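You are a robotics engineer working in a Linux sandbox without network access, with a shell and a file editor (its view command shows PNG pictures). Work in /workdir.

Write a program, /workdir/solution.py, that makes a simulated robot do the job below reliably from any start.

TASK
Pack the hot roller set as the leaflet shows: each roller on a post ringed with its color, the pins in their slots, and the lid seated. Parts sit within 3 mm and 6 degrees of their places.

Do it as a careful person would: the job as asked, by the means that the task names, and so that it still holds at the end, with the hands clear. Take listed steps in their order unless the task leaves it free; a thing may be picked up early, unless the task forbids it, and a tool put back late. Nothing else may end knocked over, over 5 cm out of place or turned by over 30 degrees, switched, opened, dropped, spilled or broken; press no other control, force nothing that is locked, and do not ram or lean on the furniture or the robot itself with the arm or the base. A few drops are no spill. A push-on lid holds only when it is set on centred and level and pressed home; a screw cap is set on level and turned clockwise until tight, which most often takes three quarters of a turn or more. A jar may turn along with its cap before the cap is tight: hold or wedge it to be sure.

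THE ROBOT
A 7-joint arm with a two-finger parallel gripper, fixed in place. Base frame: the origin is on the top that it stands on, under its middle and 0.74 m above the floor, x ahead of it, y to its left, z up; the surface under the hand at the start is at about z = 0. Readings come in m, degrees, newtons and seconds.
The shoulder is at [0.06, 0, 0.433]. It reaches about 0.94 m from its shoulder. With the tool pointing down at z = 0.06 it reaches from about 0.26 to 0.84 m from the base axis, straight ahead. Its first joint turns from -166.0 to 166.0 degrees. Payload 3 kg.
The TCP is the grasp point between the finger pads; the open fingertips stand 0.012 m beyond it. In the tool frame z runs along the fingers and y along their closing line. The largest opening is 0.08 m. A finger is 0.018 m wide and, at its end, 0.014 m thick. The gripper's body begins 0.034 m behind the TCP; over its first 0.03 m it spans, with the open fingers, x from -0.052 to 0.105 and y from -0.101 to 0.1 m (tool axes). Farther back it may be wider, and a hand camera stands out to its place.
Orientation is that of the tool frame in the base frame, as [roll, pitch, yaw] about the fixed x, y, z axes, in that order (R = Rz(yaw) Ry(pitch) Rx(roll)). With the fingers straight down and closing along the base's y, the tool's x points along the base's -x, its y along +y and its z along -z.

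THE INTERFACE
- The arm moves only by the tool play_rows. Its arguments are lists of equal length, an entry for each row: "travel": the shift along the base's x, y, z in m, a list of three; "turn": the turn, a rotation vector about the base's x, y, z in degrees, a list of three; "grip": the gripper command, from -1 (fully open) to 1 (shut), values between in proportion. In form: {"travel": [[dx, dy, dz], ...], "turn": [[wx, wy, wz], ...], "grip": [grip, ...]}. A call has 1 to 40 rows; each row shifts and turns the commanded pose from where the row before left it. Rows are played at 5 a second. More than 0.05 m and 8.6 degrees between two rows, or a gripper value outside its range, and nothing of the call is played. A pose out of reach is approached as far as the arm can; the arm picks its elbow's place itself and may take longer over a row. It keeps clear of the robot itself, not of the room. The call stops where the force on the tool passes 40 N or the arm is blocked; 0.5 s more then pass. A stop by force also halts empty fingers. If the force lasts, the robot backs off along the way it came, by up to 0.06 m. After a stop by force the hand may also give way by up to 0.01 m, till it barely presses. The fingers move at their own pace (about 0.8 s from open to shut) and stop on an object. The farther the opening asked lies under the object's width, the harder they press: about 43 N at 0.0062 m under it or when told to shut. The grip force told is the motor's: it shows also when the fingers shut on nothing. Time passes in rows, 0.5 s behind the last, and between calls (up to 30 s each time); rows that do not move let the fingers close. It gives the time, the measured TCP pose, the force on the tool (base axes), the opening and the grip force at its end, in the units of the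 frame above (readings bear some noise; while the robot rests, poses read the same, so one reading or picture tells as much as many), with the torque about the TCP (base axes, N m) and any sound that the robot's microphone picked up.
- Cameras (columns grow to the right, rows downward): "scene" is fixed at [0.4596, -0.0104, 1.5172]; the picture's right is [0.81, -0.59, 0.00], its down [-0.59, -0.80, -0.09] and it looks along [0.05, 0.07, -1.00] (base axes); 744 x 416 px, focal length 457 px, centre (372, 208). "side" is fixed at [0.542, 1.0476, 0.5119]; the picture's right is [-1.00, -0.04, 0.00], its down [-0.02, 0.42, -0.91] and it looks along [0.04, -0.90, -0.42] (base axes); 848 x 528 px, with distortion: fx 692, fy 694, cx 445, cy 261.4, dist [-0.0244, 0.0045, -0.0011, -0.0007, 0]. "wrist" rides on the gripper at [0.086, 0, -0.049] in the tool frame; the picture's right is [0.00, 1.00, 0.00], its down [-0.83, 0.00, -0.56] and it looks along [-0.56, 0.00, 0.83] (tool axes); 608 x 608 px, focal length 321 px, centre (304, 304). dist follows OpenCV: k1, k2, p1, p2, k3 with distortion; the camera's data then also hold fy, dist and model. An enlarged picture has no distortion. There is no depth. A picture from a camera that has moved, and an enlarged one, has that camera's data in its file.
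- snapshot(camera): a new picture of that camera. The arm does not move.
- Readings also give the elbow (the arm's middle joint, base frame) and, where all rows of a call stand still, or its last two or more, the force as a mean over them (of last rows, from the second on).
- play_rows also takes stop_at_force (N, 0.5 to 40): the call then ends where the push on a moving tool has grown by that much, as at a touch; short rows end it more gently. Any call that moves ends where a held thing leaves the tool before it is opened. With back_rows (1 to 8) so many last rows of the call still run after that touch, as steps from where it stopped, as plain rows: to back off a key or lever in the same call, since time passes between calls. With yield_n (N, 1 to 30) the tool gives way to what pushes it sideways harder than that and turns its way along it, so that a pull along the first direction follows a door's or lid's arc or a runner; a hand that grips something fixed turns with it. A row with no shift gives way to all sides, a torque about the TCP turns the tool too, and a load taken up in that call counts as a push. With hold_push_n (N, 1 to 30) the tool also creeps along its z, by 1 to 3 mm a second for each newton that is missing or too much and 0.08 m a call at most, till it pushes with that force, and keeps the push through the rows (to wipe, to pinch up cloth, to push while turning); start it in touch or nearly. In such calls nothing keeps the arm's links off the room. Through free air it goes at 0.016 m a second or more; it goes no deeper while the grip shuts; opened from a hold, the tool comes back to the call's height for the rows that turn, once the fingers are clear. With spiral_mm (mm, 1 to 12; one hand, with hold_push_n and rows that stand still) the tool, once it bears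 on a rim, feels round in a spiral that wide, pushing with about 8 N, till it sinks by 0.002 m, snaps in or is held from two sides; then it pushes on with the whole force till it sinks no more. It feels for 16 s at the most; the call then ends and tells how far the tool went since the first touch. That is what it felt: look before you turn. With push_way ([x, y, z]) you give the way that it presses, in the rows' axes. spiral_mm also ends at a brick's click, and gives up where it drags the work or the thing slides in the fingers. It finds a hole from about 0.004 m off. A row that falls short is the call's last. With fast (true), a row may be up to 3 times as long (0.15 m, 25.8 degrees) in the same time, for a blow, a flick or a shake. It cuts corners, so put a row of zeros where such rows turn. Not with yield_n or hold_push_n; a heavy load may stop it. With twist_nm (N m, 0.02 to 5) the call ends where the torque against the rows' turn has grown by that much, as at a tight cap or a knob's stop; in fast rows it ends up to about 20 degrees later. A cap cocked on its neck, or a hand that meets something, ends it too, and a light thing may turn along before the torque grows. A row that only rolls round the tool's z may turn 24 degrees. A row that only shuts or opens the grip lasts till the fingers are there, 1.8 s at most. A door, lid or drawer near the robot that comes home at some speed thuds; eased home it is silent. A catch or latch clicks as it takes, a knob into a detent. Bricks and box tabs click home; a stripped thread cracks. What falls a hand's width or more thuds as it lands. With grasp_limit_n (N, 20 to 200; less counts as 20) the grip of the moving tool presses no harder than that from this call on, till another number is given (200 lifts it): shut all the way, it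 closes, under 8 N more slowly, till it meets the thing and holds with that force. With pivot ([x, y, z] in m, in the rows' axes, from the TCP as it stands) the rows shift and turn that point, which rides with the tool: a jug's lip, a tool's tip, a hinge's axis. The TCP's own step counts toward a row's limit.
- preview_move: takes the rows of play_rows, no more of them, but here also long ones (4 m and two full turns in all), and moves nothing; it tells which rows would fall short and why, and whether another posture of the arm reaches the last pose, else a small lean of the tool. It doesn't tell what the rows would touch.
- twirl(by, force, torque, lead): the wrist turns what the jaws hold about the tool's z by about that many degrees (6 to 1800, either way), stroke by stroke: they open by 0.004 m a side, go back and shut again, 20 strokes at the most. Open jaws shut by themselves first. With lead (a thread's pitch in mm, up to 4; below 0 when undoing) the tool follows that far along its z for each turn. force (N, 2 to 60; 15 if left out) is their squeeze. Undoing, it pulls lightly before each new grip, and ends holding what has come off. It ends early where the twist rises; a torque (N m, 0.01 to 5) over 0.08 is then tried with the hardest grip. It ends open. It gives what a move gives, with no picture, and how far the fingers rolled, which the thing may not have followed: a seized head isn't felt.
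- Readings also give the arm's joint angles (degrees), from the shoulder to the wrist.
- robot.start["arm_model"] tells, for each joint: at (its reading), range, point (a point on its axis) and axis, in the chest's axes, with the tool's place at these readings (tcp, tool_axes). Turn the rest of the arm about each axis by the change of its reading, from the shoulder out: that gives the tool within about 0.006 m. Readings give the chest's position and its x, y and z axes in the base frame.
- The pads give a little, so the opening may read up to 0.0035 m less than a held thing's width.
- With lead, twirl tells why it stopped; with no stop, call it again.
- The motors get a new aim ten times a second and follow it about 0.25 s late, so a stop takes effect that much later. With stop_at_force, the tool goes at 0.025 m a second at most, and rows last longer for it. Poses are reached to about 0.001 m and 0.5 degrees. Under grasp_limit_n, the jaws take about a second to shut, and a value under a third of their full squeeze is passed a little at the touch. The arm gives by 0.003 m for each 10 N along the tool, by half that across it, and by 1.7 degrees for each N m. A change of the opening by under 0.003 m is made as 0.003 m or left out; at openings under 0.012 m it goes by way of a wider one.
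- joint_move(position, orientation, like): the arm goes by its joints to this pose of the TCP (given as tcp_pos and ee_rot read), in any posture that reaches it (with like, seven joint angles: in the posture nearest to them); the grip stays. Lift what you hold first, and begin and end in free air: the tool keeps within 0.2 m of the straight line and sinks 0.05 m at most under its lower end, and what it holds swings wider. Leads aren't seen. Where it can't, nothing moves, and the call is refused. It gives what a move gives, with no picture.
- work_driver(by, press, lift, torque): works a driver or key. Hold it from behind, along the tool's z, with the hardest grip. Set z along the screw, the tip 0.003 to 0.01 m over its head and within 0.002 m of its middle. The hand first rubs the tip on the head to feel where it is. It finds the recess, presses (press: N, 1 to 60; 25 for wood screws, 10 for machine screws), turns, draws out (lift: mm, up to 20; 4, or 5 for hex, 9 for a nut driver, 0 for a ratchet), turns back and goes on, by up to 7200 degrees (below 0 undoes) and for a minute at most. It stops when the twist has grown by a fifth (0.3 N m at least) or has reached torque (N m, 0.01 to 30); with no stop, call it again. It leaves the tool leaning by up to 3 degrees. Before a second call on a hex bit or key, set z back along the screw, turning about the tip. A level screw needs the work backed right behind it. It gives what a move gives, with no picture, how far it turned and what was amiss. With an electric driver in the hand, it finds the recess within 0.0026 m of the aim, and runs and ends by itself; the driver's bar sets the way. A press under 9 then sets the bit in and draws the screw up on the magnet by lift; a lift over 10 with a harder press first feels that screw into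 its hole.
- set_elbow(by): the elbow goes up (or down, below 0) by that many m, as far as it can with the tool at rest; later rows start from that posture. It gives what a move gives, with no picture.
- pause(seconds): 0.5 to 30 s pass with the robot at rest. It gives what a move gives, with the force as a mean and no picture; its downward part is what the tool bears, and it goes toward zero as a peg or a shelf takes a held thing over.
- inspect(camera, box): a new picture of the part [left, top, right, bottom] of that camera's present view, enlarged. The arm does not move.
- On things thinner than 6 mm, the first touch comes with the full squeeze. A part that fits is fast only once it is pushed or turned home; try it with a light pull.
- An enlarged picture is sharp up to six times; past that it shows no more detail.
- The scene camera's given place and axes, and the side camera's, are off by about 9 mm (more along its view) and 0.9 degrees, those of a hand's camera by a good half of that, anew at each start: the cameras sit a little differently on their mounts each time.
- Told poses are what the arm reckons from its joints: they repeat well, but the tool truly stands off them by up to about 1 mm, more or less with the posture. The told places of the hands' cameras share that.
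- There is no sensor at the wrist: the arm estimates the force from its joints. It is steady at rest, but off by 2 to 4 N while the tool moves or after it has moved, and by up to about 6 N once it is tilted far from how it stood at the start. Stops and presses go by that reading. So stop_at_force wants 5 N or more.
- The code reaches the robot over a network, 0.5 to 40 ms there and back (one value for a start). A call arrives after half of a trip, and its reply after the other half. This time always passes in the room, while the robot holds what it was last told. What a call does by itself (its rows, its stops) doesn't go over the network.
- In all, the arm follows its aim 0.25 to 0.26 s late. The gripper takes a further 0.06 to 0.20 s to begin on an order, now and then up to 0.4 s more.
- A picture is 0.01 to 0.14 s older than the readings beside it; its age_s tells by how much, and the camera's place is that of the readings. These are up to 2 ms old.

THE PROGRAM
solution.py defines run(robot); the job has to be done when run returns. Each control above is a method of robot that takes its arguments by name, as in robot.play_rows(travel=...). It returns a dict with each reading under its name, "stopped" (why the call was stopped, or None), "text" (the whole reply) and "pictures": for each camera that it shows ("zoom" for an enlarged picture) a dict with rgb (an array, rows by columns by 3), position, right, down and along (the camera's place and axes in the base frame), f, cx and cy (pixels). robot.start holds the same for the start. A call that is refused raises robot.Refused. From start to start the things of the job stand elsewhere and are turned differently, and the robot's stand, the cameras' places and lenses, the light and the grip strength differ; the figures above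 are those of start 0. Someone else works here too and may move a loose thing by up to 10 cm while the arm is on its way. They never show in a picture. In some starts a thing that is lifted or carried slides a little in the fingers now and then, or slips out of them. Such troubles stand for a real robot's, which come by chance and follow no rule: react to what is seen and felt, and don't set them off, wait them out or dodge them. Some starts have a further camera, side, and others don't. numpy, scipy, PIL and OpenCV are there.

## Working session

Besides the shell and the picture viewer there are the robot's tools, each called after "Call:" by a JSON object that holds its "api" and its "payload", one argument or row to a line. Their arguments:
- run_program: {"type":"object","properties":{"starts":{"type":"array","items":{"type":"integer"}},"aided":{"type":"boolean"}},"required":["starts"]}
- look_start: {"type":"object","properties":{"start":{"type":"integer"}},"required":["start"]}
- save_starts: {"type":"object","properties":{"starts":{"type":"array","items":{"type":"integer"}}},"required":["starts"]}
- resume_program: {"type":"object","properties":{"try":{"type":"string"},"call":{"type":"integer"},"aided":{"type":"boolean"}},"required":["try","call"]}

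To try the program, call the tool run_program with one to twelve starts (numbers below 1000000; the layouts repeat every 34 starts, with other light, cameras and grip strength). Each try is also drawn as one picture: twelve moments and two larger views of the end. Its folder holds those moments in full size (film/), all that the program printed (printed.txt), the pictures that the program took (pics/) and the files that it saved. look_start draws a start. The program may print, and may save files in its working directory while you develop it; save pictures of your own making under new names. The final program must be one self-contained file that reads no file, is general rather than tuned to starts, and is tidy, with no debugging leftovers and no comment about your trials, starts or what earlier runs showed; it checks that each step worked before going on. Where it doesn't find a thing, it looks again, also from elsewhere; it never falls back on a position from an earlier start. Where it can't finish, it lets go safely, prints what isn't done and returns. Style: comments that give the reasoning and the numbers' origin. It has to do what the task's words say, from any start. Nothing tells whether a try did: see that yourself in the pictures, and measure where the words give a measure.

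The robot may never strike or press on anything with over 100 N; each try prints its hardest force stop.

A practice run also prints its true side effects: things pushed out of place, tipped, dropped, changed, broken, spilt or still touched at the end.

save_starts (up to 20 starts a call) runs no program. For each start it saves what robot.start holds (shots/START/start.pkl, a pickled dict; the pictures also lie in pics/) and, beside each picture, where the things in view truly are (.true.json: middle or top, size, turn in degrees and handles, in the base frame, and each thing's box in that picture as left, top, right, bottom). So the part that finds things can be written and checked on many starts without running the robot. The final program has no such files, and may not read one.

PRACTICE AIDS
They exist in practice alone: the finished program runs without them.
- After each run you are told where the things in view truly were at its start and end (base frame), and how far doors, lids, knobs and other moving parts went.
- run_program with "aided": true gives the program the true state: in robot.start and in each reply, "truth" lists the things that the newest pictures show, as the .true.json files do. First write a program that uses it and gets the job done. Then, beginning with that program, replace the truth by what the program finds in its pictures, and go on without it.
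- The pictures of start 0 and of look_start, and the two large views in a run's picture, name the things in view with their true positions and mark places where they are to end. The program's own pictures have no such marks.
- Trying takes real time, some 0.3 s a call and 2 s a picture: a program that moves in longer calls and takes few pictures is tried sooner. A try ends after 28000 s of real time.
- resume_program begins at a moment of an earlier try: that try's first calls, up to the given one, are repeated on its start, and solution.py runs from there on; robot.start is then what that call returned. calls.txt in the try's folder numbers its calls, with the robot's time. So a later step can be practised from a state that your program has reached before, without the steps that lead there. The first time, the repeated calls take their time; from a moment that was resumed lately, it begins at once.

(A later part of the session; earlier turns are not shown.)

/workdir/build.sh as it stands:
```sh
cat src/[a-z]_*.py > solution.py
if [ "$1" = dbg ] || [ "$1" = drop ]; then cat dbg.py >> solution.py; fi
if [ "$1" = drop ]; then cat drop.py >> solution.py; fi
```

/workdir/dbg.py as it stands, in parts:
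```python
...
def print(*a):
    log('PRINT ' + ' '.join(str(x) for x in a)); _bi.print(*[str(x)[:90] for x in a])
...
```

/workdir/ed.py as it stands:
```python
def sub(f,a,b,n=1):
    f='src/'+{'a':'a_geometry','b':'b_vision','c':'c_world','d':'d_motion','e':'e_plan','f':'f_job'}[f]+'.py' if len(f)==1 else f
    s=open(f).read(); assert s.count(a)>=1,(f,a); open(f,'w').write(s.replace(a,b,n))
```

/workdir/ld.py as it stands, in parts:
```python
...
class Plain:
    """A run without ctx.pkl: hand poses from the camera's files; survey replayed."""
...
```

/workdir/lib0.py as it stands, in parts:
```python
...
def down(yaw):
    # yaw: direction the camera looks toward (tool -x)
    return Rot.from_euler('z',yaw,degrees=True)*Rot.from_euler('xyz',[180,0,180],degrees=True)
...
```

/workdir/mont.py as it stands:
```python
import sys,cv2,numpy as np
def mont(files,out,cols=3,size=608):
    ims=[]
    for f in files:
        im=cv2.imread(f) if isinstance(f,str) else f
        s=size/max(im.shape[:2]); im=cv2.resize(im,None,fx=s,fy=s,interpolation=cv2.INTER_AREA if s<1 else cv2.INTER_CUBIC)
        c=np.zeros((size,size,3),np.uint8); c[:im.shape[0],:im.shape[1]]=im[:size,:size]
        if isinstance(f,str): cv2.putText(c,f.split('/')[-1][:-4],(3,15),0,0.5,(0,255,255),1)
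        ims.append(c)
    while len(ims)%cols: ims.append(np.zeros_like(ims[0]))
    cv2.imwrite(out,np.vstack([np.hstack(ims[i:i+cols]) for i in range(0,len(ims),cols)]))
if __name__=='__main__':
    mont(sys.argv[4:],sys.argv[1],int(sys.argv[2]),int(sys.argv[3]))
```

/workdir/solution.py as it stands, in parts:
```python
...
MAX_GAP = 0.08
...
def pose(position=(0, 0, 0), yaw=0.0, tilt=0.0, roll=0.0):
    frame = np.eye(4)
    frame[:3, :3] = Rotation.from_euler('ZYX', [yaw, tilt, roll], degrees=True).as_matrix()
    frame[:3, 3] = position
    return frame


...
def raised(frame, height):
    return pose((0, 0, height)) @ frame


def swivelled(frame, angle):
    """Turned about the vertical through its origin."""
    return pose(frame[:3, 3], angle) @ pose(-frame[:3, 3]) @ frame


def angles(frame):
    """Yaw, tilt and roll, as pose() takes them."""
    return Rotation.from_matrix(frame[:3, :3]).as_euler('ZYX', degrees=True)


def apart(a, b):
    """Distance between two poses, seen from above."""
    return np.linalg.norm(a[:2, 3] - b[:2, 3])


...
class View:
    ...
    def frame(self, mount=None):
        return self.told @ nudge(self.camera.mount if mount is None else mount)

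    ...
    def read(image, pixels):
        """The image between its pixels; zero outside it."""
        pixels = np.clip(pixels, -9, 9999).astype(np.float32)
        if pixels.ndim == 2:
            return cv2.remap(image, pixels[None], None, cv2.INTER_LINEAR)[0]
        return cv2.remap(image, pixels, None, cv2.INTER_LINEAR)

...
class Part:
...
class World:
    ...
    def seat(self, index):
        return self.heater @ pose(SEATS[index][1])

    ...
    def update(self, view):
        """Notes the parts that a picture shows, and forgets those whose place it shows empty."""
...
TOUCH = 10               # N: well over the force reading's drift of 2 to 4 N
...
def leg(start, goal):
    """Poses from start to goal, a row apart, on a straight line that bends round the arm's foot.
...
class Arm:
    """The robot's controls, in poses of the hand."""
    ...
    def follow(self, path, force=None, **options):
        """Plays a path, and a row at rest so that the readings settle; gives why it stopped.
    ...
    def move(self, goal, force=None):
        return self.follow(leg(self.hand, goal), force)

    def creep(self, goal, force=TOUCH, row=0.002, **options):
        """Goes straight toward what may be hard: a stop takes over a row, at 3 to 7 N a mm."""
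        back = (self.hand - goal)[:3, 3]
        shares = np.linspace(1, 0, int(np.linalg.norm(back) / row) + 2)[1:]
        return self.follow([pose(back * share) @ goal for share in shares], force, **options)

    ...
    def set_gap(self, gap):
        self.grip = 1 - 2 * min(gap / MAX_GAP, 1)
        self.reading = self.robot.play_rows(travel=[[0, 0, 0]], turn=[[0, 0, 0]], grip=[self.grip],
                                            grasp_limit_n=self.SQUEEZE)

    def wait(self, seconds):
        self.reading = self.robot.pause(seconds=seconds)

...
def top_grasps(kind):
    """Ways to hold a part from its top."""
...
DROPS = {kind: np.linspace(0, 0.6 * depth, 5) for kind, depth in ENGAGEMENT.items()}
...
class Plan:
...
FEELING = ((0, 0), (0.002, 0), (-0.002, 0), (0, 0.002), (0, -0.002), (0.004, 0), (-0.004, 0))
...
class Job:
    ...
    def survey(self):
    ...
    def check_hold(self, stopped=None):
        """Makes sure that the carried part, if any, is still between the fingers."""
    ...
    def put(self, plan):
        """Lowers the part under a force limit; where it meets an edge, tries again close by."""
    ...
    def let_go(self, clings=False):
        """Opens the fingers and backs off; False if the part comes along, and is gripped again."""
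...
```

View /workdir/runs/065_start240/film.png

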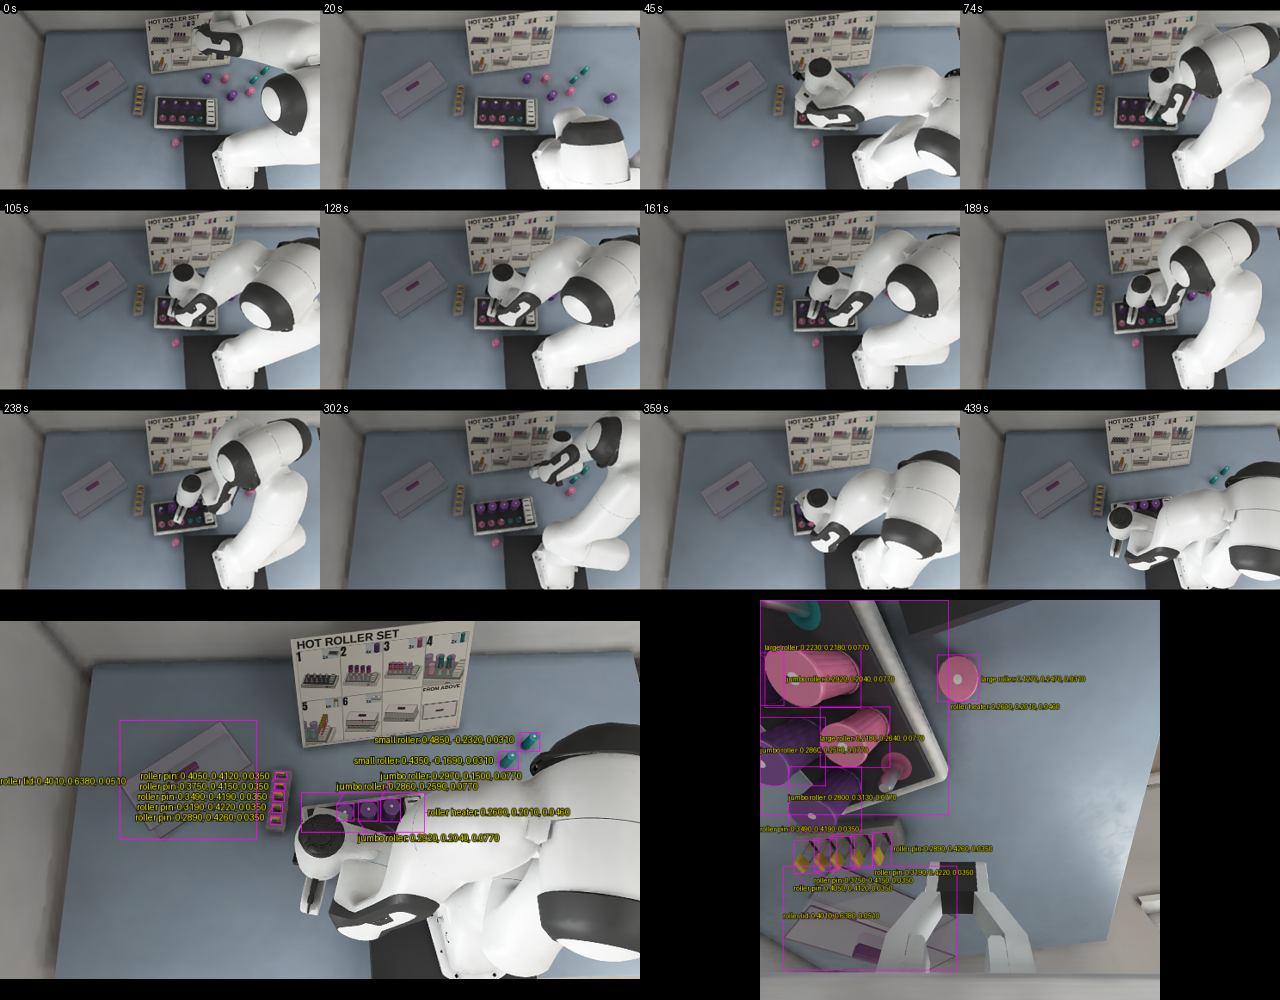

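```bash
cd /workdir && cat runs/066_start240/printed.txt runs/067_start240/printed.txt; ls runs/065_start240/pics | head -60; cat src/c_world.py
```

```text
down [0.3078 0.2416 0.0985] gap 0.0385 grip 26.3 F [-1.9, 4.1, -1.3] None
open [0.3088 0.2415 0.0988] gap 0.0451 grip 0.1 F [1.1, 3.0, -1.2] None
up 20 [0.3082 0.2413 0.1185] gap 0.0451 grip 0.0 F [1.1, 3.5, -2.3] None
wider [0.3091 0.2413 0.1192] gap 0.0592 grip 0.0 F [4.0, 1.6, 0.2] None
waited [0.309  0.2413 0.1191] gap 0.0592 grip 0.1 F [3.6, 1.2, 0.5] None
up 70 [0.3072 0.241  0.1687] gap 0.0602 grip 0.0 F [-1.5, 0.4, -1.8] None
   pressed [0.3078 0.2416 0.0985] gap 0.0385 F [-1.7, 2.0, -0.5] stopped in row 5: the force on the tool changed by as much as was asked; the commanded pose now lies on the row's line, as far along as the tool got
   open [0.3092 0.2417 0.0985] gap 0.0451 F [1.5, 1.7, -0.6] None
preload STUCK
   slid [0.3077 0.2421 0.0982] gap 0.0451 F [1.4, 1.6, 17.5] None
   slid [0.3083 0.2414 0.098 ] gap 0.0455 F [-1.2, 1.0, 3.1] stopped in row 8: the force on the tool changed by as much as was asked; the commanded pose now lies on the row's line, as far along as the tool got
slide STUCK
   slid [0.3087 0.2422 0.0981] gap 0.0458 F [0.1, -4.1, 16.1] None
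   slid [0.3096 0.242  0.0985] gap 0.0493 F [1.2, -0.2, 1.7] stopped in row 2: the force on the tool changed by as much as was asked; the commanded pose now lies on the row's line, as far along as the tool got
zigzag STUCK
000_scene.json
000_scene.png
000_side.json
000_side.png
000_wrist.json
000_wrist.png
006_wrist.json
006_wrist.png
009_wrist.json
009_wrist.png
013_wrist.json
013_wrist.png
016_wrist.json
016_wrist.png
021_wrist.json
021_wrist.png
025_wrist.json
025_wrist.png
029_wrist.json
029_wrist.png
033_wrist.json
033_wrist.png
036_wrist.json
036_wrist.png
040_wrist.json
040_wrist.png
043_wrist.json
043_wrist.png
051_wrist.json
051_wrist.png
062_wrist.json
062_wrist.png
070_wrist.json
070_wrist.png
078_wrist.json
078_wrist.png
089_wrist.json
089_wrist.png
099_wrist.json
099_wrist.png
114_wrist.json
114_wrist.png
129_wrist.json
129_wrist.png
144_wrist.json
144_wrist.png
158_wrist.json
158_wrist.png
173_wrist.json
173_wrist.png
185_wrist.json
185_wrist.png
192_wrist.json
192_wrist.png
202_wrist.json
202_wrist.png
210_wrist.json
210_wrist.png
217_wrist.json
217_wrist.png
# ---------------------------------------------------------------------------------------------
# What is known about the table

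@dataclass(eq=False)
class Part:
    kind: str
    frame: np.ndarray
    distance: float = 0.0                    # from the camera, when it was measured
    seen_in: View = None
    askew: bool = False                      # fallen over, or resting on something else


def solid(kind):
    """Points all over a part, for keeping clear of it."""
    if kind == 'lid':
        return np.vstack([box_surface(LID, 0.012), box_surface(LID_HANDLE, 0.006)])
    if kind == 'pin':                        # a finger slides past the head's rounded edges
        head = np.array(PIN_HEAD) + [(0, 0), (0.001, -0.001), (0, 0)]
        return np.vstack([box_surface(head, 0.006), lattice(PIN_LEGS, [0], [0, 0.015, 0.03])])
    return np.vstack([circle(ROLLER_RADIUS[kind], z) for z in np.linspace(0, ROLLER_HEIGHT, 5)]
                     + [circle(ROLLER_RADIUS[kind] / 2, ROLLER_HEIGHT)])


def packed(kind):
    """Points all over the room that a part may take up in its seat."""
    leans = (-PIN_LEAN, PIN_LEAN) if kind == 'pin' else (0,)
    return np.vstack([solid(kind) + (0, lean, 0) for lean in leans])


def post(kind):
    return np.vstack([circle(POST_TIP_RADIUS[kind] + 0.003, z, 8)
                      for z in np.linspace(0, POST_TOP - DECK[2][1], 4)])


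HEATER_SOLID = np.vstack([box_surface(box, 0.012) for box in HEATER_BODY]
                         + [post(kind) + at for kind, at in SEATS if kind in ROLLER_RADIUS])
# The board is thick and rests on its back edge, so its face is 5 mm nearer than its foot seems.
LEAFLET_SOLID = leaflet_points(np.linspace(-0.5, 0.5, 36) * LEAFLET_WIDTH,
                               np.linspace(0, LEAFLET_HEIGHT, 24)) - (0.005, 0, 0)
# The plate and the arm's foot, a column of about 0.09 m radius.
ROBOT_SOLID = np.vstack([box_surface(PLATE, 0.012)] + [circle(0.09, z, 40) + (SHOULDER[0], 0, 0)
                                                       for z in np.arange(0.1, 0.5, 0.015)])


def is_home(kind, frame, seat):
    """Within the task's 3 mm and 6 degrees. A lid caught on the deck's edge is 1.4 degrees off."""
    off = local(seat, apply(frame, (0, 0, 0.031))) - (0, 0, 0.031)
    lean = np.degrees(np.arccos(min(frame[2, 2], 1)))
    yaw = 0 if kind in ROLLER_RADIUS else (angles(frame)[0] - angles(seat)[0] + 90) % 180 - 90
    return (np.linalg.norm(off) < 0.003 and abs(off[2]) < 0.002 and abs(yaw) < 6
            and lean < (0.9 if kind == 'lid' else 6))


def lined_up(a, b):
    """Whether two poses fit one rack: up to two slots apart, with the 25 degrees of a far view."""
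    across, along, _ = np.abs(local(a, b[:3, 3]))
    return along < 0.07 and across < 0.005 + 0.15 * along and abs(a[:3, 0] @ b[:3, 0]) > 0.9


class World:
    def __init__(self):
        self.heater = self.leaflet = self.rack = None
        self.loose = []                      # parts that are still to be packed
        self.filled = set()                  # indices into SEATS
        self.field = np.zeros((1, 2), np.float32)            # outline round the things as set out

    def seat(self, index):
        return self.heater @ pose(SEATS[index][1])

    def open_seats(self, kind):
        return [i for i, (k, _) in enumerate(SEATS) if k == kind and i not in self.filled]

    def parts(self, kind):
        return [part for part in self.loose if part.kind == kind]

    def racked(self):
        return [pin for pin in self.parts('pin') if not pin.askew]

    def missing(self, kind):
        return len(self.open_seats(kind)) - len(self.parts(kind))

    def mark_field(self):
        frames = [pose(), self.heater] + [part.frame for part in self.loose]
        self.field = cv2.convexHull(np.float32([frame[:2, 3] for frame in frames]))

    def is_afield(self, point):
        """Walls aren't measured: only among the things as set out is the hand sure of room."""
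        return cv2.pointPolygonTest(self.field, (float(point[0]), float(point[1])), True) < -0.03

    def obstacles(self, but=()):
        """Points all over what is known, but for some parts, some seats' contents or 'rack'."""
        things = [(self.heater, HEATER_SOLID), (self.leaflet, LEAFLET_SOLID),
                  (None if 'rack' in but else self.rack, box_surface(RACK, 0.01))]
        things += [(self.seat(i), packed(SEATS[i][0])) for i in self.filled if i not in but]
        things += [(part.frame, solid(part.kind)) for part in self.loose if part not in but]
        return np.vstack([ROBOT_SOLID] + [apply(frame, points) for frame, points in things
                                          if frame is not None])

    def measure_heater(self, views, guess=None):
        """Fits the heater anew; False if its edges aren't there. A real shift needs more proof."""
        guess = self.heater if guess is None else guess
        frame, share = fit(views, heater_shape(self.filled), guess, ON_TABLE, reaches=(6, 3, 2))
        agrees = share > np.interp(apart(frame, self.heater), (0.001, 0.003), (0.4, 0.7))
        if agrees:
            self.heater = frame
        return agrees

    def is_seated(self, views, index):
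        """Whether the newest view shows a seat's part home; the lid's height takes two views."""
        kind, seat = SEATS[index][0], self.seat(index)
        if kind in ROLLER_RADIUS:
            return any(np.linalg.norm(dot[:2] - seat[:2, 3]) < 0.003
                       for dot in find_dots(views[-1], kind, seat[2, 3] + ROLLER_HEIGHT))
        if kind == 'lid':
            frame, share = fit(views, part_shape(kind), seat, ANYHOW)
            return len(views) > 1 and share > 0.5 and is_home(kind, frame, seat)
        frame, share = fit(views[-1:], part_shape(kind), seat, ON_TABLE)
        along, across, _ = np.abs(local(seat, frame[:3, 3]))
        return share > 0.5 and along < 0.003 and across < 0.003 + PIN_LEAN

    def behind_leaflet(self, view, points):
        """Which points the leaflet hides; paint seen there belongs to its drawings."""
        eye, spots = local(self.leaflet, view.frame()[:3, 3]), local(self.leaflet, points)
        before, behind = (p[..., :1] - p[..., 2:] * LEAFLET_LEAN for p in (eye, spots))
        crossing = eye + (spots - eye) * before / (before - behind + 1e-9)
        return (((before * behind)[..., 0] < 0) & (np.abs(crossing[..., 1]) < LEAFLET_WIDTH / 2)
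                & (crossing[..., 2] < LEAFLET_HEIGHT))

    def could_stand_at(self, view, kind, point):
        """Whether paint seen at this point may be that of a part standing on the table."""
        others = [apply(self.seat(i), packed(kind)) for i in self.filled if SEATS[i][0] == kind]
        others += [apply(part.frame, body(kind)) for part in self.parts(kind) if part.askew]
        return (polar(point)[0] < 0.95 and view.shows(point[None])[0]
                and not self.behind_leaflet(view, point)
                and (np.abs(local(self.heater, point)[:2]) > np.array(HEATER_BASE)[:2, 1]).any()
                and not any(view.sample(view.hull_mask(other), point[None])[0] for other in others))

    def standing_parts(self, view, kind):
        """The poses of the standing parts of one kind that a picture shows."""
        if kind in ROLLER_RADIUS:
            frames = [pose((dot[0], dot[1], 0)) for dot in find_dots(view, kind, ROLLER_HEIGHT)
                      if self.could_stand_at(view, kind, dot)]
            # A roller on its side shows a dot as well, but no body below that.
            return [frame for frame in frames if painted_share(view, kind, frame) > 0.6]
        height = middle(kind, standing(kind))[2]
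        patches = [(mask, view.on_plane(pixel, height)) for mask, pixel in blobs(view.paint(kind))]
        frames = [match_blob(view, mask, point, kind) for mask, point in patches
                  if self.could_stand_at(view, kind, point)]
        frames = [frame for frame in frames if frame is not None]
        if kind == 'lid':
            return frames
        # A pin that lies flat can look like one that stands, but only the rack holds pins up.
        return [frame for frame in frames if self.in_rack(frame)
                or sum(lined_up(frame, other) for other in frames) > 1]

    def slot(self, pin):
        """The pose that a pin in the rack would have if it didn't lean."""
        if self.rack is not None:
            slots = local(pin.frame, apply(self.rack, lattice([0], RACK_SLOTS, [PIN_IN_RACK])))
            nearest = slots[np.linalg.norm(slots, axis=1).argmin()]
            if np.linalg.norm(nearest) < PIN_LEAN + 0.002:
                return pin.frame @ pose((0, nearest[1], 0))
        return pin.frame

    def in_rack(self, frame):
        """Whether a pin stands where the rack or another standing pin was last seen."""
        return (any(apart(frame, pin.frame) < 0.015 for pin in self.racked())
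                or (self.rack is not None and lined_up(self.rack, frame)))

    def update(self, view):
        """Notes the parts that a picture shows, and forgets those whose place it shows empty."""
        for kind in filter(self.open_seats, KINDS):
            for frame in self.standing_parts(view, kind):
                distance = np.linalg.norm(view.frame()[:3, 3] - frame[:3, 3])
                self.note(Part(kind, frame, distance, view))
        # Seen at a slant, a part may only be hidden behind another.
        self.loose = [part for part in self.loose if part.askew
                      or view.slant(part.frame[:3, 3]) > 45
                      or not view.shows(apply(part.frame, body(part.kind))).all()
                      or painted_share(view, part.kind, part.frame) > 0.1]
        spots = np.array([pin.frame[:2, 3] for pin in self.racked()])
        if len(spots) == 5 and cdist(spots, spots).max() < 0.14:    # the rack is under its pins
            row = np.linalg.svd(spots - spots.mean(0))[2][0]
            self.rack = pose(np.append(spots.mean(0), 0), np.degrees(np.arctan2(-row[0], row[1])))

    def note(self, new):
        # Two things can't stand nearer together than this; for pins it is half the rack's pitch.
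        same = {'pin': 0.015, 'lid': 0.14}.get(new.kind, 0.025)
        for old in self.parts(new.kind):
            distance = np.linalg.norm(middle(old.kind, old.frame) - middle(new.kind, new.frame))
            if distance < same:
                self.loose.remove(old)
                # The closer look was better, unless the two differ by more than a far one is off.
                if old.distance < new.distance > 0.3 and distance < 0.01 * new.distance:
                    new.frame, new.distance, new.askew = old.frame, old.distance, old.askew
        self.loose.append(new)

    def evidence(self, view, kind):
        """1 on paint that nothing known accounts for, -1 off the paint, 0 where neither is sure."""
        things = [(part.kind, apply(part.frame, body(part.kind))) for part in self.loose]
        for index, (other, _) in enumerate(SEATS[:-1]):
            if index in self.filled:
                things.append((other, apply(self.seat(index), packed(other))))
            elif other in ROLLER_RADIUS:     # the shiny post mirrors its ring
                things += [(other, apply(self.seat(index), points))
                           for points in (post(other), circle(ROLLER_RADIUS[other], 0))]
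        paint = cv2.morphologyEx(view.paint(kind), cv2.MORPH_OPEN, np.ones((3, 3), np.uint8))
        image = (2 * paint - 1) * view.clear
        for other, points in things:
            if local(view.frame(), points)[:, 2].min() > 0.02:
                hull = cv2.dilate(view.hull_mask(points), np.ones((7, 7), np.uint8)) > 0
                image[hull & ((image < 0) | (other in (kind, 'lid')))] = 0
        ground = view.on_plane(np.dstack(np.indices(image.shape)[::-1]), 0)
        image[self.behind_leaflet(view, ground) & (image > 0)] = 0
        return image

    def hints(self, view, kind):
        """Places where a picture shows enough unexplained paint for a part, the likeliest first."""
        hints = []
        for mask, pixel in blobs(self.evidence(view, kind) > 0):
            point = view.on_plane(pixel, 0.04)
            scale = local(view.frame(), point)[2] / view.focal
            # Edge-on, a pin's head shows 100 mm2, and the other parts at least 500 mm2.
            size = mask.sum() * scale ** 2 / (100e-6 if kind == 'pin' else 500e-6)
            if polar(point)[0] < 0.95 and 0.4 < size < 15:
                hints.append((size, point))
        return [point for _, point in sorted(hints, key=lambda hint: -hint[0])]

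    def adopt(self, kind, frame):
        """Takes in a part that was measured in any attitude: it may be home, standing or askew."""
        for index in self.open_seats(kind):
            if is_home(kind, frame, self.seat(index)):
                self.filled.add(index)
                return
        # On the bare table its height and lean are known better than they can be measured.
        centre, axis = middle(kind, frame), frame[:3, 2]
        stances = [(standing(kind), angles(frame)[0])]
        stances += [(lying(kind), np.degrees(np.arctan2(axis[1], axis[0])))] * (kind != 'lid')
        for stance, yaw in stances:
            rest = pose(yaw=yaw) @ stance
            rest[:2, 3] += (centre - middle(kind, rest))[:2]
            leeway = {'lid': 1.5, 'pin': 15}.get(kind, 6)
            if (abs(middle(kind, rest)[2] - centre[2]) < 0.003
                    and rest[:3, 2] @ axis > np.cos(np.radians(leeway))):
                return self.note(Part(kind, rest, askew=stance[2, 2] < 0.5))
        self.note(Part(kind, frame, askew=True))
```

```bash
cd /workdir
cat > cling.py <<'E'


def run(robot):
    arm = Arm(robot); down = arm.hand
    print('start', np.round(down[:3, 3], 4), angles(down).round(1), arm.gap)
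    arm.grip = 1 - 2 * 0.048 / MAX_GAP
    for force, yaw in TRIALS:
        arm.SQUEEZE = force
        at = swivelled(down, yaw)
        arm.move(at)
        arm.set_gap(0); g = arm.gap, arm.reading['grip_force']
        arm.move(raised(at, 0.02)); arm.wait(2); g2 = arm.gap
        arm.move(raised(at, 0.003)); arm.creep(at)
        arm.set_gap(0.046)
        arm.move(raised(at, 0.04)); arm.set_gap(0.03)
        stuck = arm.gap > 0.034
        print(force, yaw, g, g2, 'STUCK' if stuck else 'free')
        if stuck:
            arm.creep(at); arm.set_gap(0.046)
            break
        arm.set_gap(0.048)
        arm.move(raised(at, 0.02)); arm.creep(at, row=0.004)
E
cat good_065.py cling.py > solution.py; echo "TRIALS=[(30,0)]+[(30,y) for y in (1,-1,2,-2,3,-3,5,-5,7,-7)]" >> solution.py
```

```text
(no output)
```

Call:
{"api": "resume_program", "payload": {
  "try": "065_start240",
  "call": 69
}}

```text
start 240: the program ran to its end; ended at 261 s after 132 calls; force stops 0; side effects: none; picture: runs/068_start240/film.png
truly, at the start (base frame, m): roller heater middle [0.272, 0.189, 0.046], turned -94.0 degrees; jumbo roller middle [0.167, -0.252, 0.031], turned -147.0 degrees; jumbo roller middle [0.329, -0.335, 0.031], turned 145.0 degrees; jumbo roller middle [0.354, -0.047, 0.031], turned -169.0 degrees; jumbo roller middle [0.449, 0.07, 0.031], turned -179.0 degrees; large roller middle [0.371, -0.14, 0.031], turned 111.0 degrees; large roller middle [0.446, -0.023, 0.031], turned -68.0 degrees; large roller middle [0.127, 0.247, 0.031], turned -125.0 degrees; small roller middle [0.435, -0.169, 0.031], turned 90.0 degrees; small roller middle [0.485, -0.232, 0.031], turned 112.0 degrees; roller pin middle [0.289, 0.426, 0.035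], turned -97.0 degrees; roller pin middle [0.319, 0.422, 0.035], turned -97.0 degrees; roller pin middle [0.349, 0.419, 0.035], turned -97.0 degrees; roller pin middle [0.375, 0.415, 0.035], turned -97.0 degrees; roller pin middle [0.405, 0.412, 0.035], turned -97.0 degrees; roller lid middle [0.401, 0.638, 0.051], turned 125.0 degrees
truly, at the end (base frame, m): roller heater middle [0.272, 0.189, 0.046], turned -94.0 degrees; jumbo roller middle [0.167, -0.252, 0.031], turned -147.0 degrees; jumbo roller middle [0.331, -0.338, 0.031], turned 142.0 degrees; jumbo roller middle [0.354, -0.047, 0.031], turned -169.0 degrees; jumbo roller middle [0.3, 0.131, 0.077], turned -153.0 degrees; large roller middle [0.371, -0.14, 0.031], turned 111.0 degrees; large roller middle [0.446, -0.023, 0.031], turned -68.0 degrees; large roller middle [0.127, 0.247, 0.031], turned -125.0 degrees; small roller middle [0.435, -0.169, 0.031], turned 90.0 degrees; small roller middle [0.485, -0.232, 0.031], turned 112.0 degrees; roller pin middle [0.289, 0.426, 0.035], turned -97.0 degrees; roller pin middle [0.319, 0.422, 0.035], turned -97.0 degrees; roller pin middle [0.349, 0.419, 0.035], turned -97.0 degrees; roller pin middle [0.375, 0.415, 0.035], turned -97.0 degrees; roller pin middle [0.405, 0.412, 0.035], turned -97.0 degrees; roller lid middle [0.401, 0.638, 0.051], turned 125.0 degrees
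start [ 0.3299 -0.3358  0.0485] [-30.2   0.    0.1] 0.0388
30 0 (0.0388, 27.6) 0.0388 free
30 1 (0.0388, 27.0) 0.0388 free
30 -1 (0.0388, 26.4) 0.0388 free
30 2 (0.0385, 26.8) 0.0385 free
30 -2 (0.0388, 26.8) 0.0388 free
30 3 (0.0385, 27.2) 0.0385 free
30 -3 (0.0388, 27.1) 0.0388 free
30 5 (0.0381, 27.1) 0.0381 free
30 -5 (0.0388, 27.0) 0.0388 free
30 7 (0.0378, 26.5) 0.0378 free
30 -7 (0.0388, 26.5) 0.0388 free
```

```bash
cd /workdir && cat > cling2.py <<'E'


def run(robot):
    arm = Arm(robot); top = arm.hand
    def tell(tag):
        r = arm.reading
        print('  ', tag, np.round(r['tcp_pos'], 4), 'gap', r['finger_gap'], 'F', r['wrist_force'], r.get('stopped'))
    tell('start')
    arm.grip = 1
    down = raised(top, Z - top[2, 3])
    arm.follow(leg(arm.hand, down), TOUCH); tell('down')
    arm.set_gap(0.046); tell('open')
    arm.move(raised(down, 0.05)); arm.set_gap(0); tell('shut')
    print(Z, 'STUCK' if arm.gap > 0.002 else 'free')
E
cat good_065.py cling2.py > solution.py; echo "Z=0.103" >> solution.py
```

```text
(no output)
```

Call:
{"api": "resume_program", "payload": {
  "try": "065_start240",
  "call": 75
}}

```text
start 240: the program ran to its end; ended at 113 s after 4 calls; force stops 0; side effects: none; picture: runs/069_start240/film.png
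truly, at the start (base frame, m): roller heater middle [0.272, 0.189, 0.046], turned -94.0 degrees; jumbo roller middle [0.167, -0.252, 0.031], turned -147.0 degrees; jumbo roller middle [0.329, -0.335, 0.031], turned 145.0 degrees; jumbo roller middle [0.354, -0.047, 0.031], turned -169.0 degrees; jumbo roller middle [0.449, 0.07, 0.031], turned -179.0 degrees; large roller middle [0.371, -0.14, 0.031], turned 111.0 degrees; large roller middle [0.446, -0.023, 0.031], turned -68.0 degrees; large roller middle [0.127, 0.247, 0.031], turned -125.0 degrees; small roller middle [0.435, -0.169, 0.031], turned 90.0 degrees; small roller middle [0.485, -0.232, 0.031], turned 112.0 degrees; roller pin middle [0.289, 0.426, 0.035], turned -97.0 degrees; roller pin middle [0.319, 0.422, 0.035], turned -97.0 degrees; roller pin middle [0.349, 0.419, 0.035], turned -97.0 degrees; roller pin middle [0.375, 0.415, 0.035], turned -97.0 degrees; roller pin middle [0.405, 0.412, 0.035], turned -97.0 degrees; roller lid middle [0.401, 0.638, 0.051], turned 125.0 degrees
truly, at the end (base frame, m): roller heater middle [0.272, 0.189, 0.046], turned -94.0 degrees; jumbo roller middle [0.167, -0.252, 0.031], turned -147.0 degrees; jumbo roller middle [0.307, 0.241, 0.077], turned -114.0 degrees; jumbo roller middle [0.354, -0.047, 0.031], turned -169.0 degrees; jumbo roller middle [0.3, 0.131, 0.077], turned -153.0 degrees; large roller middle [0.371, -0.14, 0.031], turned 111.0 degrees; large roller middle [0.446, -0.023, 0.031], turned -68.0 degrees; large roller middle [0.127, 0.247, 0.031], turned -125.0 degrees; small roller middle [0.485, -0.232, 0.031], turned 112.0 degrees; roller pin middle [0.289, 0.426, 0.035], turned -97.0 degrees; roller pin middle [0.319, 0.422, 0.035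], turned -97.0 degrees; roller pin middle [0.349, 0.419, 0.035], turned -97.0 degrees; roller pin middle [0.375, 0.415, 0.035], turned -97.0 degrees; roller pin middle [0.405, 0.412, 0.035], turned -97.0 degrees; roller lid middle [0.401, 0.638, 0.051], turned 125.0 degrees; pin holder middle [0.347, 0.419, 0.012], turned -97.0 degrees
   start [0.308  0.2412 0.1651] gap 0.0388 F [-0.6, 0.3, -0.7] None
   down [0.3078 0.2414 0.1025] gap 0.0388 F [-1.2, 1.7, -1.5] None
   open [0.3078 0.2413 0.1025] gap 0.0458 F [-1.3, 1.7, -1.6] None
   shut [0.3084 0.2408 0.153 ] gap 0.0 F [-0.3, 0.8, -0.7] None
0.103 free
```

```bash
cd /workdir && cp -r src src_v4 && PYTHONPATH=/workdir python3 - <<'E'
from ed import sub
sub('f', """        clings = False
        for x, y in FEELING:
""", """        first = None                         # the hand's pose when it first let go
        for x, y in FEELING:
""")
sub('f', """                self.check_hold(arm.move(raised(arm.hand, 0.02)))
            elif self.let_go(clings):
                return
            else:
                clings = True
""", """                self.check_hold(arm.move(raised(arm.hand, 0.02)))
                continue
            clings = first is not None
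            if not clings:
                first = arm.hand
            elif apart(first, arm.hand) < 0.015:
                # A part that clings to an opening finger drags the heater along; this undoes it.
                self.check_hold(arm.creep(first))
            if self.let_go(clings):
                return
""")
E
sh build.sh && diff good_065.py solution.py
```

```text
2069c2069
<         clings = False
---
>         first = None                         # the hand's pose when it first let go
2081c2081,2088
<             elif self.let_go(clings):
---
>                 continue
>             clings = first is not None
>             if not clings:
>                 first = arm.hand
>             elif apart(first, arm.hand) < 0.015:
>                 # A part that clings to an opening finger drags the heater along; this undoes it.
>                 self.check_hold(arm.creep(first))
>             if self.let_go(clings):
2083,2084d2089
<             else:
<                 clings = True
```

Call:
{"api": "run_program", "payload": {
  "starts": [240]
}}

```text
start 240: the program ran to its end; ended at 565 s after 384 calls; force stops 0; side effects: none; picture: runs/070_start240/film.png
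truly, at the start (base frame, m): roller heater middle [0.272, 0.189, 0.046], turned -94.0 degrees; jumbo roller middle [0.167, -0.252, 0.031], turned -147.0 degrees; jumbo roller middle [0.329, -0.335, 0.031], turned 145.0 degrees; jumbo roller middle [0.354, -0.047, 0.031], turned -169.0 degrees; jumbo roller middle [0.449, 0.07, 0.031], turned -179.0 degrees; large roller middle [0.371, -0.14, 0.031], turned 111.0 degrees; large roller middle [0.446, -0.023, 0.031], turned -68.0 degrees; large roller middle [0.127, 0.247, 0.031], turned -125.0 degrees; small roller middle [0.435, -0.169, 0.031], turned 90.0 degrees; small roller middle [0.485, -0.232, 0.031], turned 112.0 degrees; roller pin middle [0.289, 0.426, 0.035], turned -97.0 degrees; roller pin middle [0.319, 0.422, 0.035], turned -97.0 degrees; roller pin middle [0.349, 0.419, 0.035], turned -97.0 degrees; roller pin middle [0.375, 0.415, 0.035], turned -97.0 degrees; roller pin middle [0.405, 0.412, 0.035], turned -97.0 degrees; roller lid middle [0.401, 0.638, 0.051], turned 125.0 degrees
truly, at the end (base frame, m): roller heater middle [0.272, 0.189, 0.046], turned -94.0 degrees; jumbo roller middle [0.303, 0.186, 0.077], turned -47.0 degrees; jumbo roller middle [0.307, 0.241, 0.077], turned -115.0 degrees; jumbo roller middle [0.312, 0.297, 0.077], turned -113.0 degrees; jumbo roller middle [0.3, 0.132, 0.077], turned -154.0 degrees; large roller middle [0.245, 0.305, 0.077], turned -134.0 degrees; large roller middle [0.238, 0.211, 0.077], turned 18.0 degrees; large roller middle [0.242, 0.258, 0.077], turned -115.0 degrees; small roller middle [0.233, 0.127, 0.077], turned 147.0 degrees; small roller middle [0.235, 0.167, 0.077], turned -162.0 degrees; roller pin middle [0.241, 0.077, 0.08],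 turned -94.0 degrees; roller pin middle [0.215, 0.08, 0.08], turned -94.0 degrees; roller pin middle [0.289, 0.074, 0.08], turned -94.0 degrees; roller pin middle [0.265, 0.076, 0.08], turned -94.0 degrees; roller pin middle [0.313, 0.072, 0.08], turned -94.0 degrees; roller lid middle [0.271, 0.189, 0.09], turned 86.0 degrees
Done: all rollers and pins are packed and the lid is seated.
```

```bash
cd /workdir && diff good_065.py solution.py; ls runs | tail -4; cat runs/070_start240/printed.txt; echo ---; cat ld.py; echo ---; cat h213.py; echo ---; cat build.sh
```

```text
2069c2069
<         clings = False
---
>         first = None                         # the hand's pose when it first let go
2081c2081,2088
<             elif self.let_go(clings):
---
>                 continue
>             clings = first is not None
>             if not clings:
>                 first = arm.hand
>             elif apart(first, arm.hand) < 0.015:
>                 # A part that clings to an opening finger drags the heater along; this undoes it.
>                 self.check_hold(arm.creep(first))
>             if self.let_go(clings):
2083,2084d2089
<             else:
<                 clings = True
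067_start240
068_start240
069_start240
070_start240
Done: all rollers and pins are packed and the lid is seated.
---
import glob,pickle,numpy as np,cv2
from geo import load
import solution as S
from mont import mont
class Run:
    def __init__(s,d):
        s.d=d if d.startswith('runs') else 'runs/'+d; s.fs=sorted(glob.glob(s.d+'/pics/*_wrist.png'),key=lambda f:int(f.split('/')[-1].split('_')[0]))[1:]; s.ctx=pickle.load(open(s.d+'/ctx.pkl','rb'))
    def view(s,p,last=False):
        c=s.ctx[p-1]; cam=S.Camera(); k=s.ctx[-1] if last else c; cam.mount=k['mount']; cam.white=k['white']
        return S.View(cam,load(s.fs[p-1]),c['hand'],c['gap'],c['load']),c
    def world(s,p):
        c=s.ctx[p-1]; w=S.World(); w.heater=c['heater']; w.leaflet=c['leaflet']; w.rack=c['rack']; w.filled=set(c['filled']); w.loose=[S.Part(x[0],x[1],askew=len(x)>2 and x[2]) for x in c["loose"]]; return w
def draw(v,pts=None,box=None,scale=2,col=(0,255,0),im=None):
    box=box or (0,0,608,608)
    if im is None: im=cv2.resize(v.raw[box[1]:box[3],box[0]:box[2],::-1],None,fx=scale,fy=scale,interpolation=cv2.INTER_CUBIC)
    if pts is not None:
        for p in (pts if pts.shape[1]==2 else v.project(pts)):
            if abs(p).max()<5000: cv2.circle(im,(int((p[0]+.5-box[0])*scale*8),int((p[1]+.5-box[1])*scale*8)),8,col,-1,cv2.LINE_AA,3)
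    return im
class Plain:
    """A run without ctx.pkl: hand poses from the camera's files; survey replayed."""
    def __init__(s,d):
        s.d=d if d.startswith('runs') else 'runs/'+d; s.fs=sorted(glob.glob(s.d+'/pics/*_wrist.png'),key=lambda f:int(f.split('/')[-1].split('_')[0]))[1:]; s.cam=S.Camera()
    def view(s,p,gap=0.08):
        pic=load(s.fs[p-1]); r,dn,al=(np.array(pic[k],float) for k in ('right','down','along'))
        y=r/np.linalg.norm(r); x=0.83*dn+0.56*al; x-=x@y*y; x/=np.linalg.norm(x); H=np.eye(4); H[:3,:3]=np.c_[x,y,np.cross(x,y)]
        H[:3,3]=np.array(pic['position'])-H[:3,:3]@S.CAMERA
        return S.View(s.cam,pic,H,gap)
    def survey(s):
        vs=[s.view(p) for p in range(1,8)]; s.cam.balance(vs,[S.apply(v.hand,FING) for v in vs]); [v.develop() for v in vs]
        w=s.w=S.World(); h=S.find_heater(vs,set()); s.cv=[s.view(p) for p in range(8,12)]
        w.heater,s.share=S.fit(s.cv,S.heater_shape(set()),h,S.ON_TABLE,reaches=(40,30,22,14,10,7,5,3,2,2),calibrate=True)
        s.w0=s.cam.white.copy(); blk=S.apply(w.heater,BLK); s.cam.balance(s.cv,[blk[v.shows(blk)] for v in s.cv])
        [v.develop() for v in vs+s.cv]; w.leaflet=S.find_leaflet(vs,w.heater); s.vs=vs
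        return w
FING=S.lattice([-0.005],np.array([-1,1])*0.058,np.linspace(0.012,0.022,20)); BLK=S.lattice(np.linspace(.104,.123,5),np.linspace(-.036,.036,4),[.072])
---
import numpy as np, pickle, sys
heater, leaflet, rack, fr, mount, white = pickle.load(open('w213.pkl', 'rb'))
L = lambda a: 'np.array(%r)' % np.asarray(a).tolist()
src = ''.join(open('src/' + f).read() for f in sorted(__import__('os').listdir('src')) if f.endswith('.py'))
open('solution.py', 'w').write(src + f'''

def run(robot):
    job = Job(robot); w = job.world; arm = job.arm
    w.heater = {L(heater)}; w.leaflet = {L(leaflet)}; w.rack = {L(rack)}; w.filled = set(range(13))
    job.camera.mount = {L(mount)}; job.camera.white = np.float32({L(white)}); fr = {L(fr)}
    def show(t): print(t, arm.reading['tcp_pos'], arm.reading['wrist_force'], bool(arm.reading.get('stopped')))
''' + open(sys.argv[1]).read())
---
cat src/[a-z]_*.py > solution.py
if [ "$1" = dbg ] || [ "$1" = drop ]; then cat dbg.py >> solution.py; fi
if [ "$1" = drop ]; then cat drop.py >> solution.py; fi
```

```bash
cd /workdir
cat > h240.py <<'E'
import numpy as np, os, ld, solution as S
r = ld.Plain('065_start240'); w = r.survey()
for v in r.vs: w.update(v)
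L = lambda a: 'np.array(%r)' % np.asarray(a).tolist()
loose = [(p.kind, p.frame.tolist()) for p in w.loose
         if not (p.kind == 'jumbo' and min(np.linalg.norm(p.frame[:2, 3] - q) for q in ((.329, -.335), (.449, .07))) < .03)]
print(w.heater[:2, 3], S.angles(w.heater), len(loose))
src = ''.join(open('src/' + f).read() for f in sorted(os.listdir('src')) if f.endswith('.py'))
open('solution.py', 'w').write(src + f'''

def run(robot):
    job = Job(robot); w = job.world; arm = job.arm
    w.heater = {L(w.heater)}; w.leaflet = {L(w.leaflet)}; w.filled = {{3}}
    w.loose = [Part(k, np.array(f)) for k, f in {loose!r}]
    job.camera.mount = {L(r.cam.mount)}; job.camera.white = np.float32({L(r.cam.white)})
    arm.grip = 1
    grasp = top_grasps('jumbo')[0]
    place = w.seat(1) @ pose(yaw=angles(arm.hand)[0] - angles(w.heater)[0]) @ grasp.grip
    plan = job.carried = Plan(Part('jumbo', pose((0.329, -0.335, 0))), 1, grasp,
                              pose((0.329, -0.335, 0.05), -30), place, DROPS['jumbo'][0], 0)
    let_go = job.let_go
    def told(clings=False):
        print('  let go at', arm.reading['tcp_pos'], 'heater', w.heater[:2, 3].round(4), angles(w.heater)[0].round(1))
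        return let_go(clings)
    job.let_go = told
    arm.move(raised(arm.hand, 0.06))
    try:
        job.put(plan); print('released')
    except Setback as e:
        print('Setback', e)
''')
E
python3 h240.py && python3 -m py_compile solution.py && echo ok
```

```text
[0.27106157 0.18896304] [-94.17211101   0.           0.        ] 13
ok
```

Call:
{"api": "resume_program", "payload": {
  "try": "065_start240",
  "call": 77
}}

```text
start 240: the program ran to its end; ended at 238 s after 109 calls; force stops 0; side effects: hr jumbo is still touched; picture: runs/071_start240/film.png
truly, at the start (base frame, m): roller heater middle [0.272, 0.189, 0.046], turned -94.0 degrees; jumbo roller middle [0.167, -0.252, 0.031], turned -147.0 degrees; jumbo roller middle [0.329, -0.335, 0.031], turned 145.0 degrees; jumbo roller middle [0.354, -0.047, 0.031], turned -169.0 degrees; jumbo roller middle [0.449, 0.07, 0.031], turned -179.0 degrees; large roller middle [0.371, -0.14, 0.031], turned 111.0 degrees; large roller middle [0.446, -0.023, 0.031], turned -68.0 degrees; large roller middle [0.127, 0.247, 0.031], turned -125.0 degrees; small roller middle [0.435, -0.169, 0.031], turned 90.0 degrees; small roller middle [0.485, -0.232, 0.031], turned 112.0 degrees; roller pin middle [0.289, 0.426, 0.035], turned -97.0 degrees; roller pin middle [0.319, 0.422, 0.035], turned -97.0 degrees; roller pin middle [0.349, 0.419, 0.035], turned -97.0 degrees; roller pin middle [0.375, 0.415, 0.035], turned -97.0 degrees; roller pin middle [0.405, 0.412, 0.035], turned -97.0 degrees; roller lid middle [0.401, 0.638, 0.051], turned 125.0 degrees
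truly, at the end (base frame, m): roller heater middle [0.272, 0.194, 0.046], turned -88.0 degrees; jumbo roller middle [0.167, -0.252, 0.031], turned -147.0 degrees; jumbo roller middle [0.303, 0.248, 0.158], turned -115.0 degrees; jumbo roller middle [0.354, -0.047, 0.031], turned -169.0 degrees; jumbo roller middle [0.305, 0.141, 0.077], turned -148.0 degrees; large roller middle [0.371, -0.14, 0.031], turned 111.0 degrees; large roller middle [0.446, -0.023, 0.031], turned -68.0 degrees; large roller middle [0.127, 0.247, 0.031], turned -125.0 degrees; small roller middle [0.435, -0.169, 0.031], turned 90.0 degrees; small roller middle [0.485, -0.232, 0.031], turned 112.0 degrees; roller pin middle [0.289, 0.426, 0.035], turned -97.0 degrees; roller pin middle [0.319, 0.422, 0.035], turned -97.0 degrees; roller pin middle [0.349, 0.419, 0.035], turned -97.0 degrees; roller pin middle [0.375, 0.415, 0.035], turned -97.0 degrees; roller pin middle [0.405, 0.412, 0.035], turned -97.0 degrees; roller lid middle [0.401, 0.638, 0.051], turned 125.0 degrees
  let go at [0.3072, 0.2416, 0.0985] heater [0.2709 0.1889] -94.1
Setback: the jumbo roller came up with the open fingers.
  let go at [0.3072, 0.2419, 0.0984] heater [0.2704 0.1889] -94.0
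Setback: the jumbo roller came up with the open fingers.
  let go at [0.306, 0.2422, 0.0987] heater [0.2704 0.1901] -92.1
Setback: the jumbo roller came up with the open fingers.
  let go at [0.3037, 0.2457, 0.0985] heater [0.2694 0.1917] -91.3
Setback: the jumbo roller came up with the open fingers.
  let go at [0.306, 0.2423, 0.0983] heater [0.2601 0.1906] -90.3
Setback: the jumbo roller came up with the open fingers.
  let go at [0.305, 0.245, 0.0984] heater [0.271  0.1902] -90.7
Setback: the jumbo roller came up with the open fingers.
  let go at [0.3032, 0.248, 0.1093] heater [0.272  0.1927] -88.7
Setback: the jumbo roller came up with the open fingers.
Setback the jumbo roller does not go into its place
```

```bash
cd /workdir
cat > peel2.py <<'E'


def run(robot):
    arm = Arm(robot); down = arm.hand; arm.grip = 1
    def tell(tag):
        r = arm.reading
        print('  ', tag, np.round(r['tcp_pos'], 4), 'gap', r['finger_gap'], 'F', r['wrist_force'], bool(r.get('stopped')))
    def held_down():
        arm.creep(raised(down, -0.007), 30, 0.001); tell('pressed')
        aim = raised(down, -0.007)
        for gap in (0.046, 0.052, 0.058):
            arm.grip = 1 - 2 * gap / MAX_GAP
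            arm.reading = robot.play_rows(travel=[[0, 0, 0]] * 4, turn=[[0, 0, 0]] * 4, grip=[arm.grip] * 4, hold_push_n=22, push_way=[0, 0, -1]); tell('open')
    def roll():
        arm.set_gap(0.05)
        foot = pose((0, 0, -0.05))
        for a in (5, -5):
            arm.move(raised(down, -0.003) @ foot @ pose(roll=a) @ np.linalg.inv(foot), 25); tell('rolled')
        arm.move(down, 25)
    def squeeze():
        arm.SQUEEZE = 60; arm.set_gap(0); tell('squeezed'); arm.SQUEEZE = 30; arm.set_gap(0.046)
    for way in WAYS:
        locals()[way]()
        arm.move(raised(down, 0.035)); arm.set_gap(0)
        print(way, 'STUCK' if arm.gap > 0.002 else 'free')
        if arm.gap < 0.002: break
        arm.creep(down)
E
cat good_065.py peel2.py > solution.py; echo "WAYS=('held_down','squeeze','roll')" >> solution.py
```

```text
(no output)
```

Call:
{"api": "resume_program", "payload": {
  "try": "065_start240",
  "call": 77
}}

```text
start 240: the program ran to its end; ended at 145 s after 19 calls; force stops 2, the hardest at 56 N; side effects: hr jumbo is still touched; picture: runs/072_start240/film.png
truly, at the start (base frame, m): roller heater middle [0.272, 0.189, 0.046], turned -94.0 degrees; jumbo roller middle [0.167, -0.252, 0.031], turned -147.0 degrees; jumbo roller middle [0.329, -0.335, 0.031], turned 145.0 degrees; jumbo roller middle [0.354, -0.047, 0.031], turned -169.0 degrees; jumbo roller middle [0.449, 0.07, 0.031], turned -179.0 degrees; large roller middle [0.371, -0.14, 0.031], turned 111.0 degrees; large roller middle [0.446, -0.023, 0.031], turned -68.0 degrees; large roller middle [0.127, 0.247, 0.031], turned -125.0 degrees; small roller middle [0.435, -0.169, 0.031], turned 90.0 degrees; small roller middle [0.485, -0.232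, 0.031], turned 112.0 degrees; roller pin middle [0.289, 0.426, 0.035], turned -97.0 degrees; roller pin middle [0.319, 0.422, 0.035], turned -97.0 degrees; roller pin middle [0.349, 0.419, 0.035], turned -97.0 degrees; roller pin middle [0.375, 0.415, 0.035], turned -97.0 degrees; roller pin middle [0.405, 0.412, 0.035], turned -97.0 degrees; roller lid middle [0.401, 0.638, 0.051], turned 125.0 degrees
truly, at the end (base frame, m): roller heater middle [0.27, 0.189, 0.046], turned -93.0 degrees; jumbo roller middle [0.167, -0.252, 0.031], turned -147.0 degrees; jumbo roller middle [0.306, 0.242, 0.078], turned -114.0 degrees; jumbo roller middle [0.354, -0.047, 0.031], turned -169.0 degrees; jumbo roller middle [0.299, 0.132, 0.077], turned -153.0 degrees; large roller middle [0.371, -0.14, 0.031], turned 111.0 degrees; large roller middle [0.446, -0.023, 0.031], turned -68.0 degrees; large roller middle [0.127, 0.247, 0.031], turned -125.0 degrees; small roller middle [0.435, -0.169, 0.031], turned 90.0 degrees; small roller middle [0.485, -0.232, 0.031], turned 112.0 degrees; roller pin middle [0.289, 0.426, 0.035], turned -97.0 degrees; roller pin middle [0.319, 0.422, 0.035], turned -97.0 degrees; roller pin middle [0.349, 0.419, 0.035], turned -97.0 degrees; roller pin middle [0.375, 0.415, 0.035], turned -97.0 degrees; roller pin middle [0.405, 0.412, 0.035], turned -97.0 degrees; roller lid middle [0.401, 0.638, 0.051], turned 125.0 degrees
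   pressed [0.3079 0.2416 0.0984] gap 0.0385 F [-1.4, 0.8, 19.5] False
   open [0.3095 0.2419 0.098 ] gap 0.0451 F [1.0, -0.4, 20.1] False
   open [0.312  0.2411 0.0982] gap 0.05 F [7.1, -3.6, 22.0] False
   open [0.3137 0.2405 0.098 ] gap 0.0549 F [12.7, -6.1, 21.1] False
held_down STUCK
   squeezed [0.3057 0.2417 0.0986] gap 0.0392 F [-7.5, 3.5, 0.2] False
squeeze STUCK
   rolled [0.3113 0.2404 0.0973] gap 0.0504 F [-1.8, 1.2, 2.6] True
   rolled [0.3064 0.2429 0.0998] gap 0.0504 F [-3.4, 2.8, -1.7] True
roll STUCK
```

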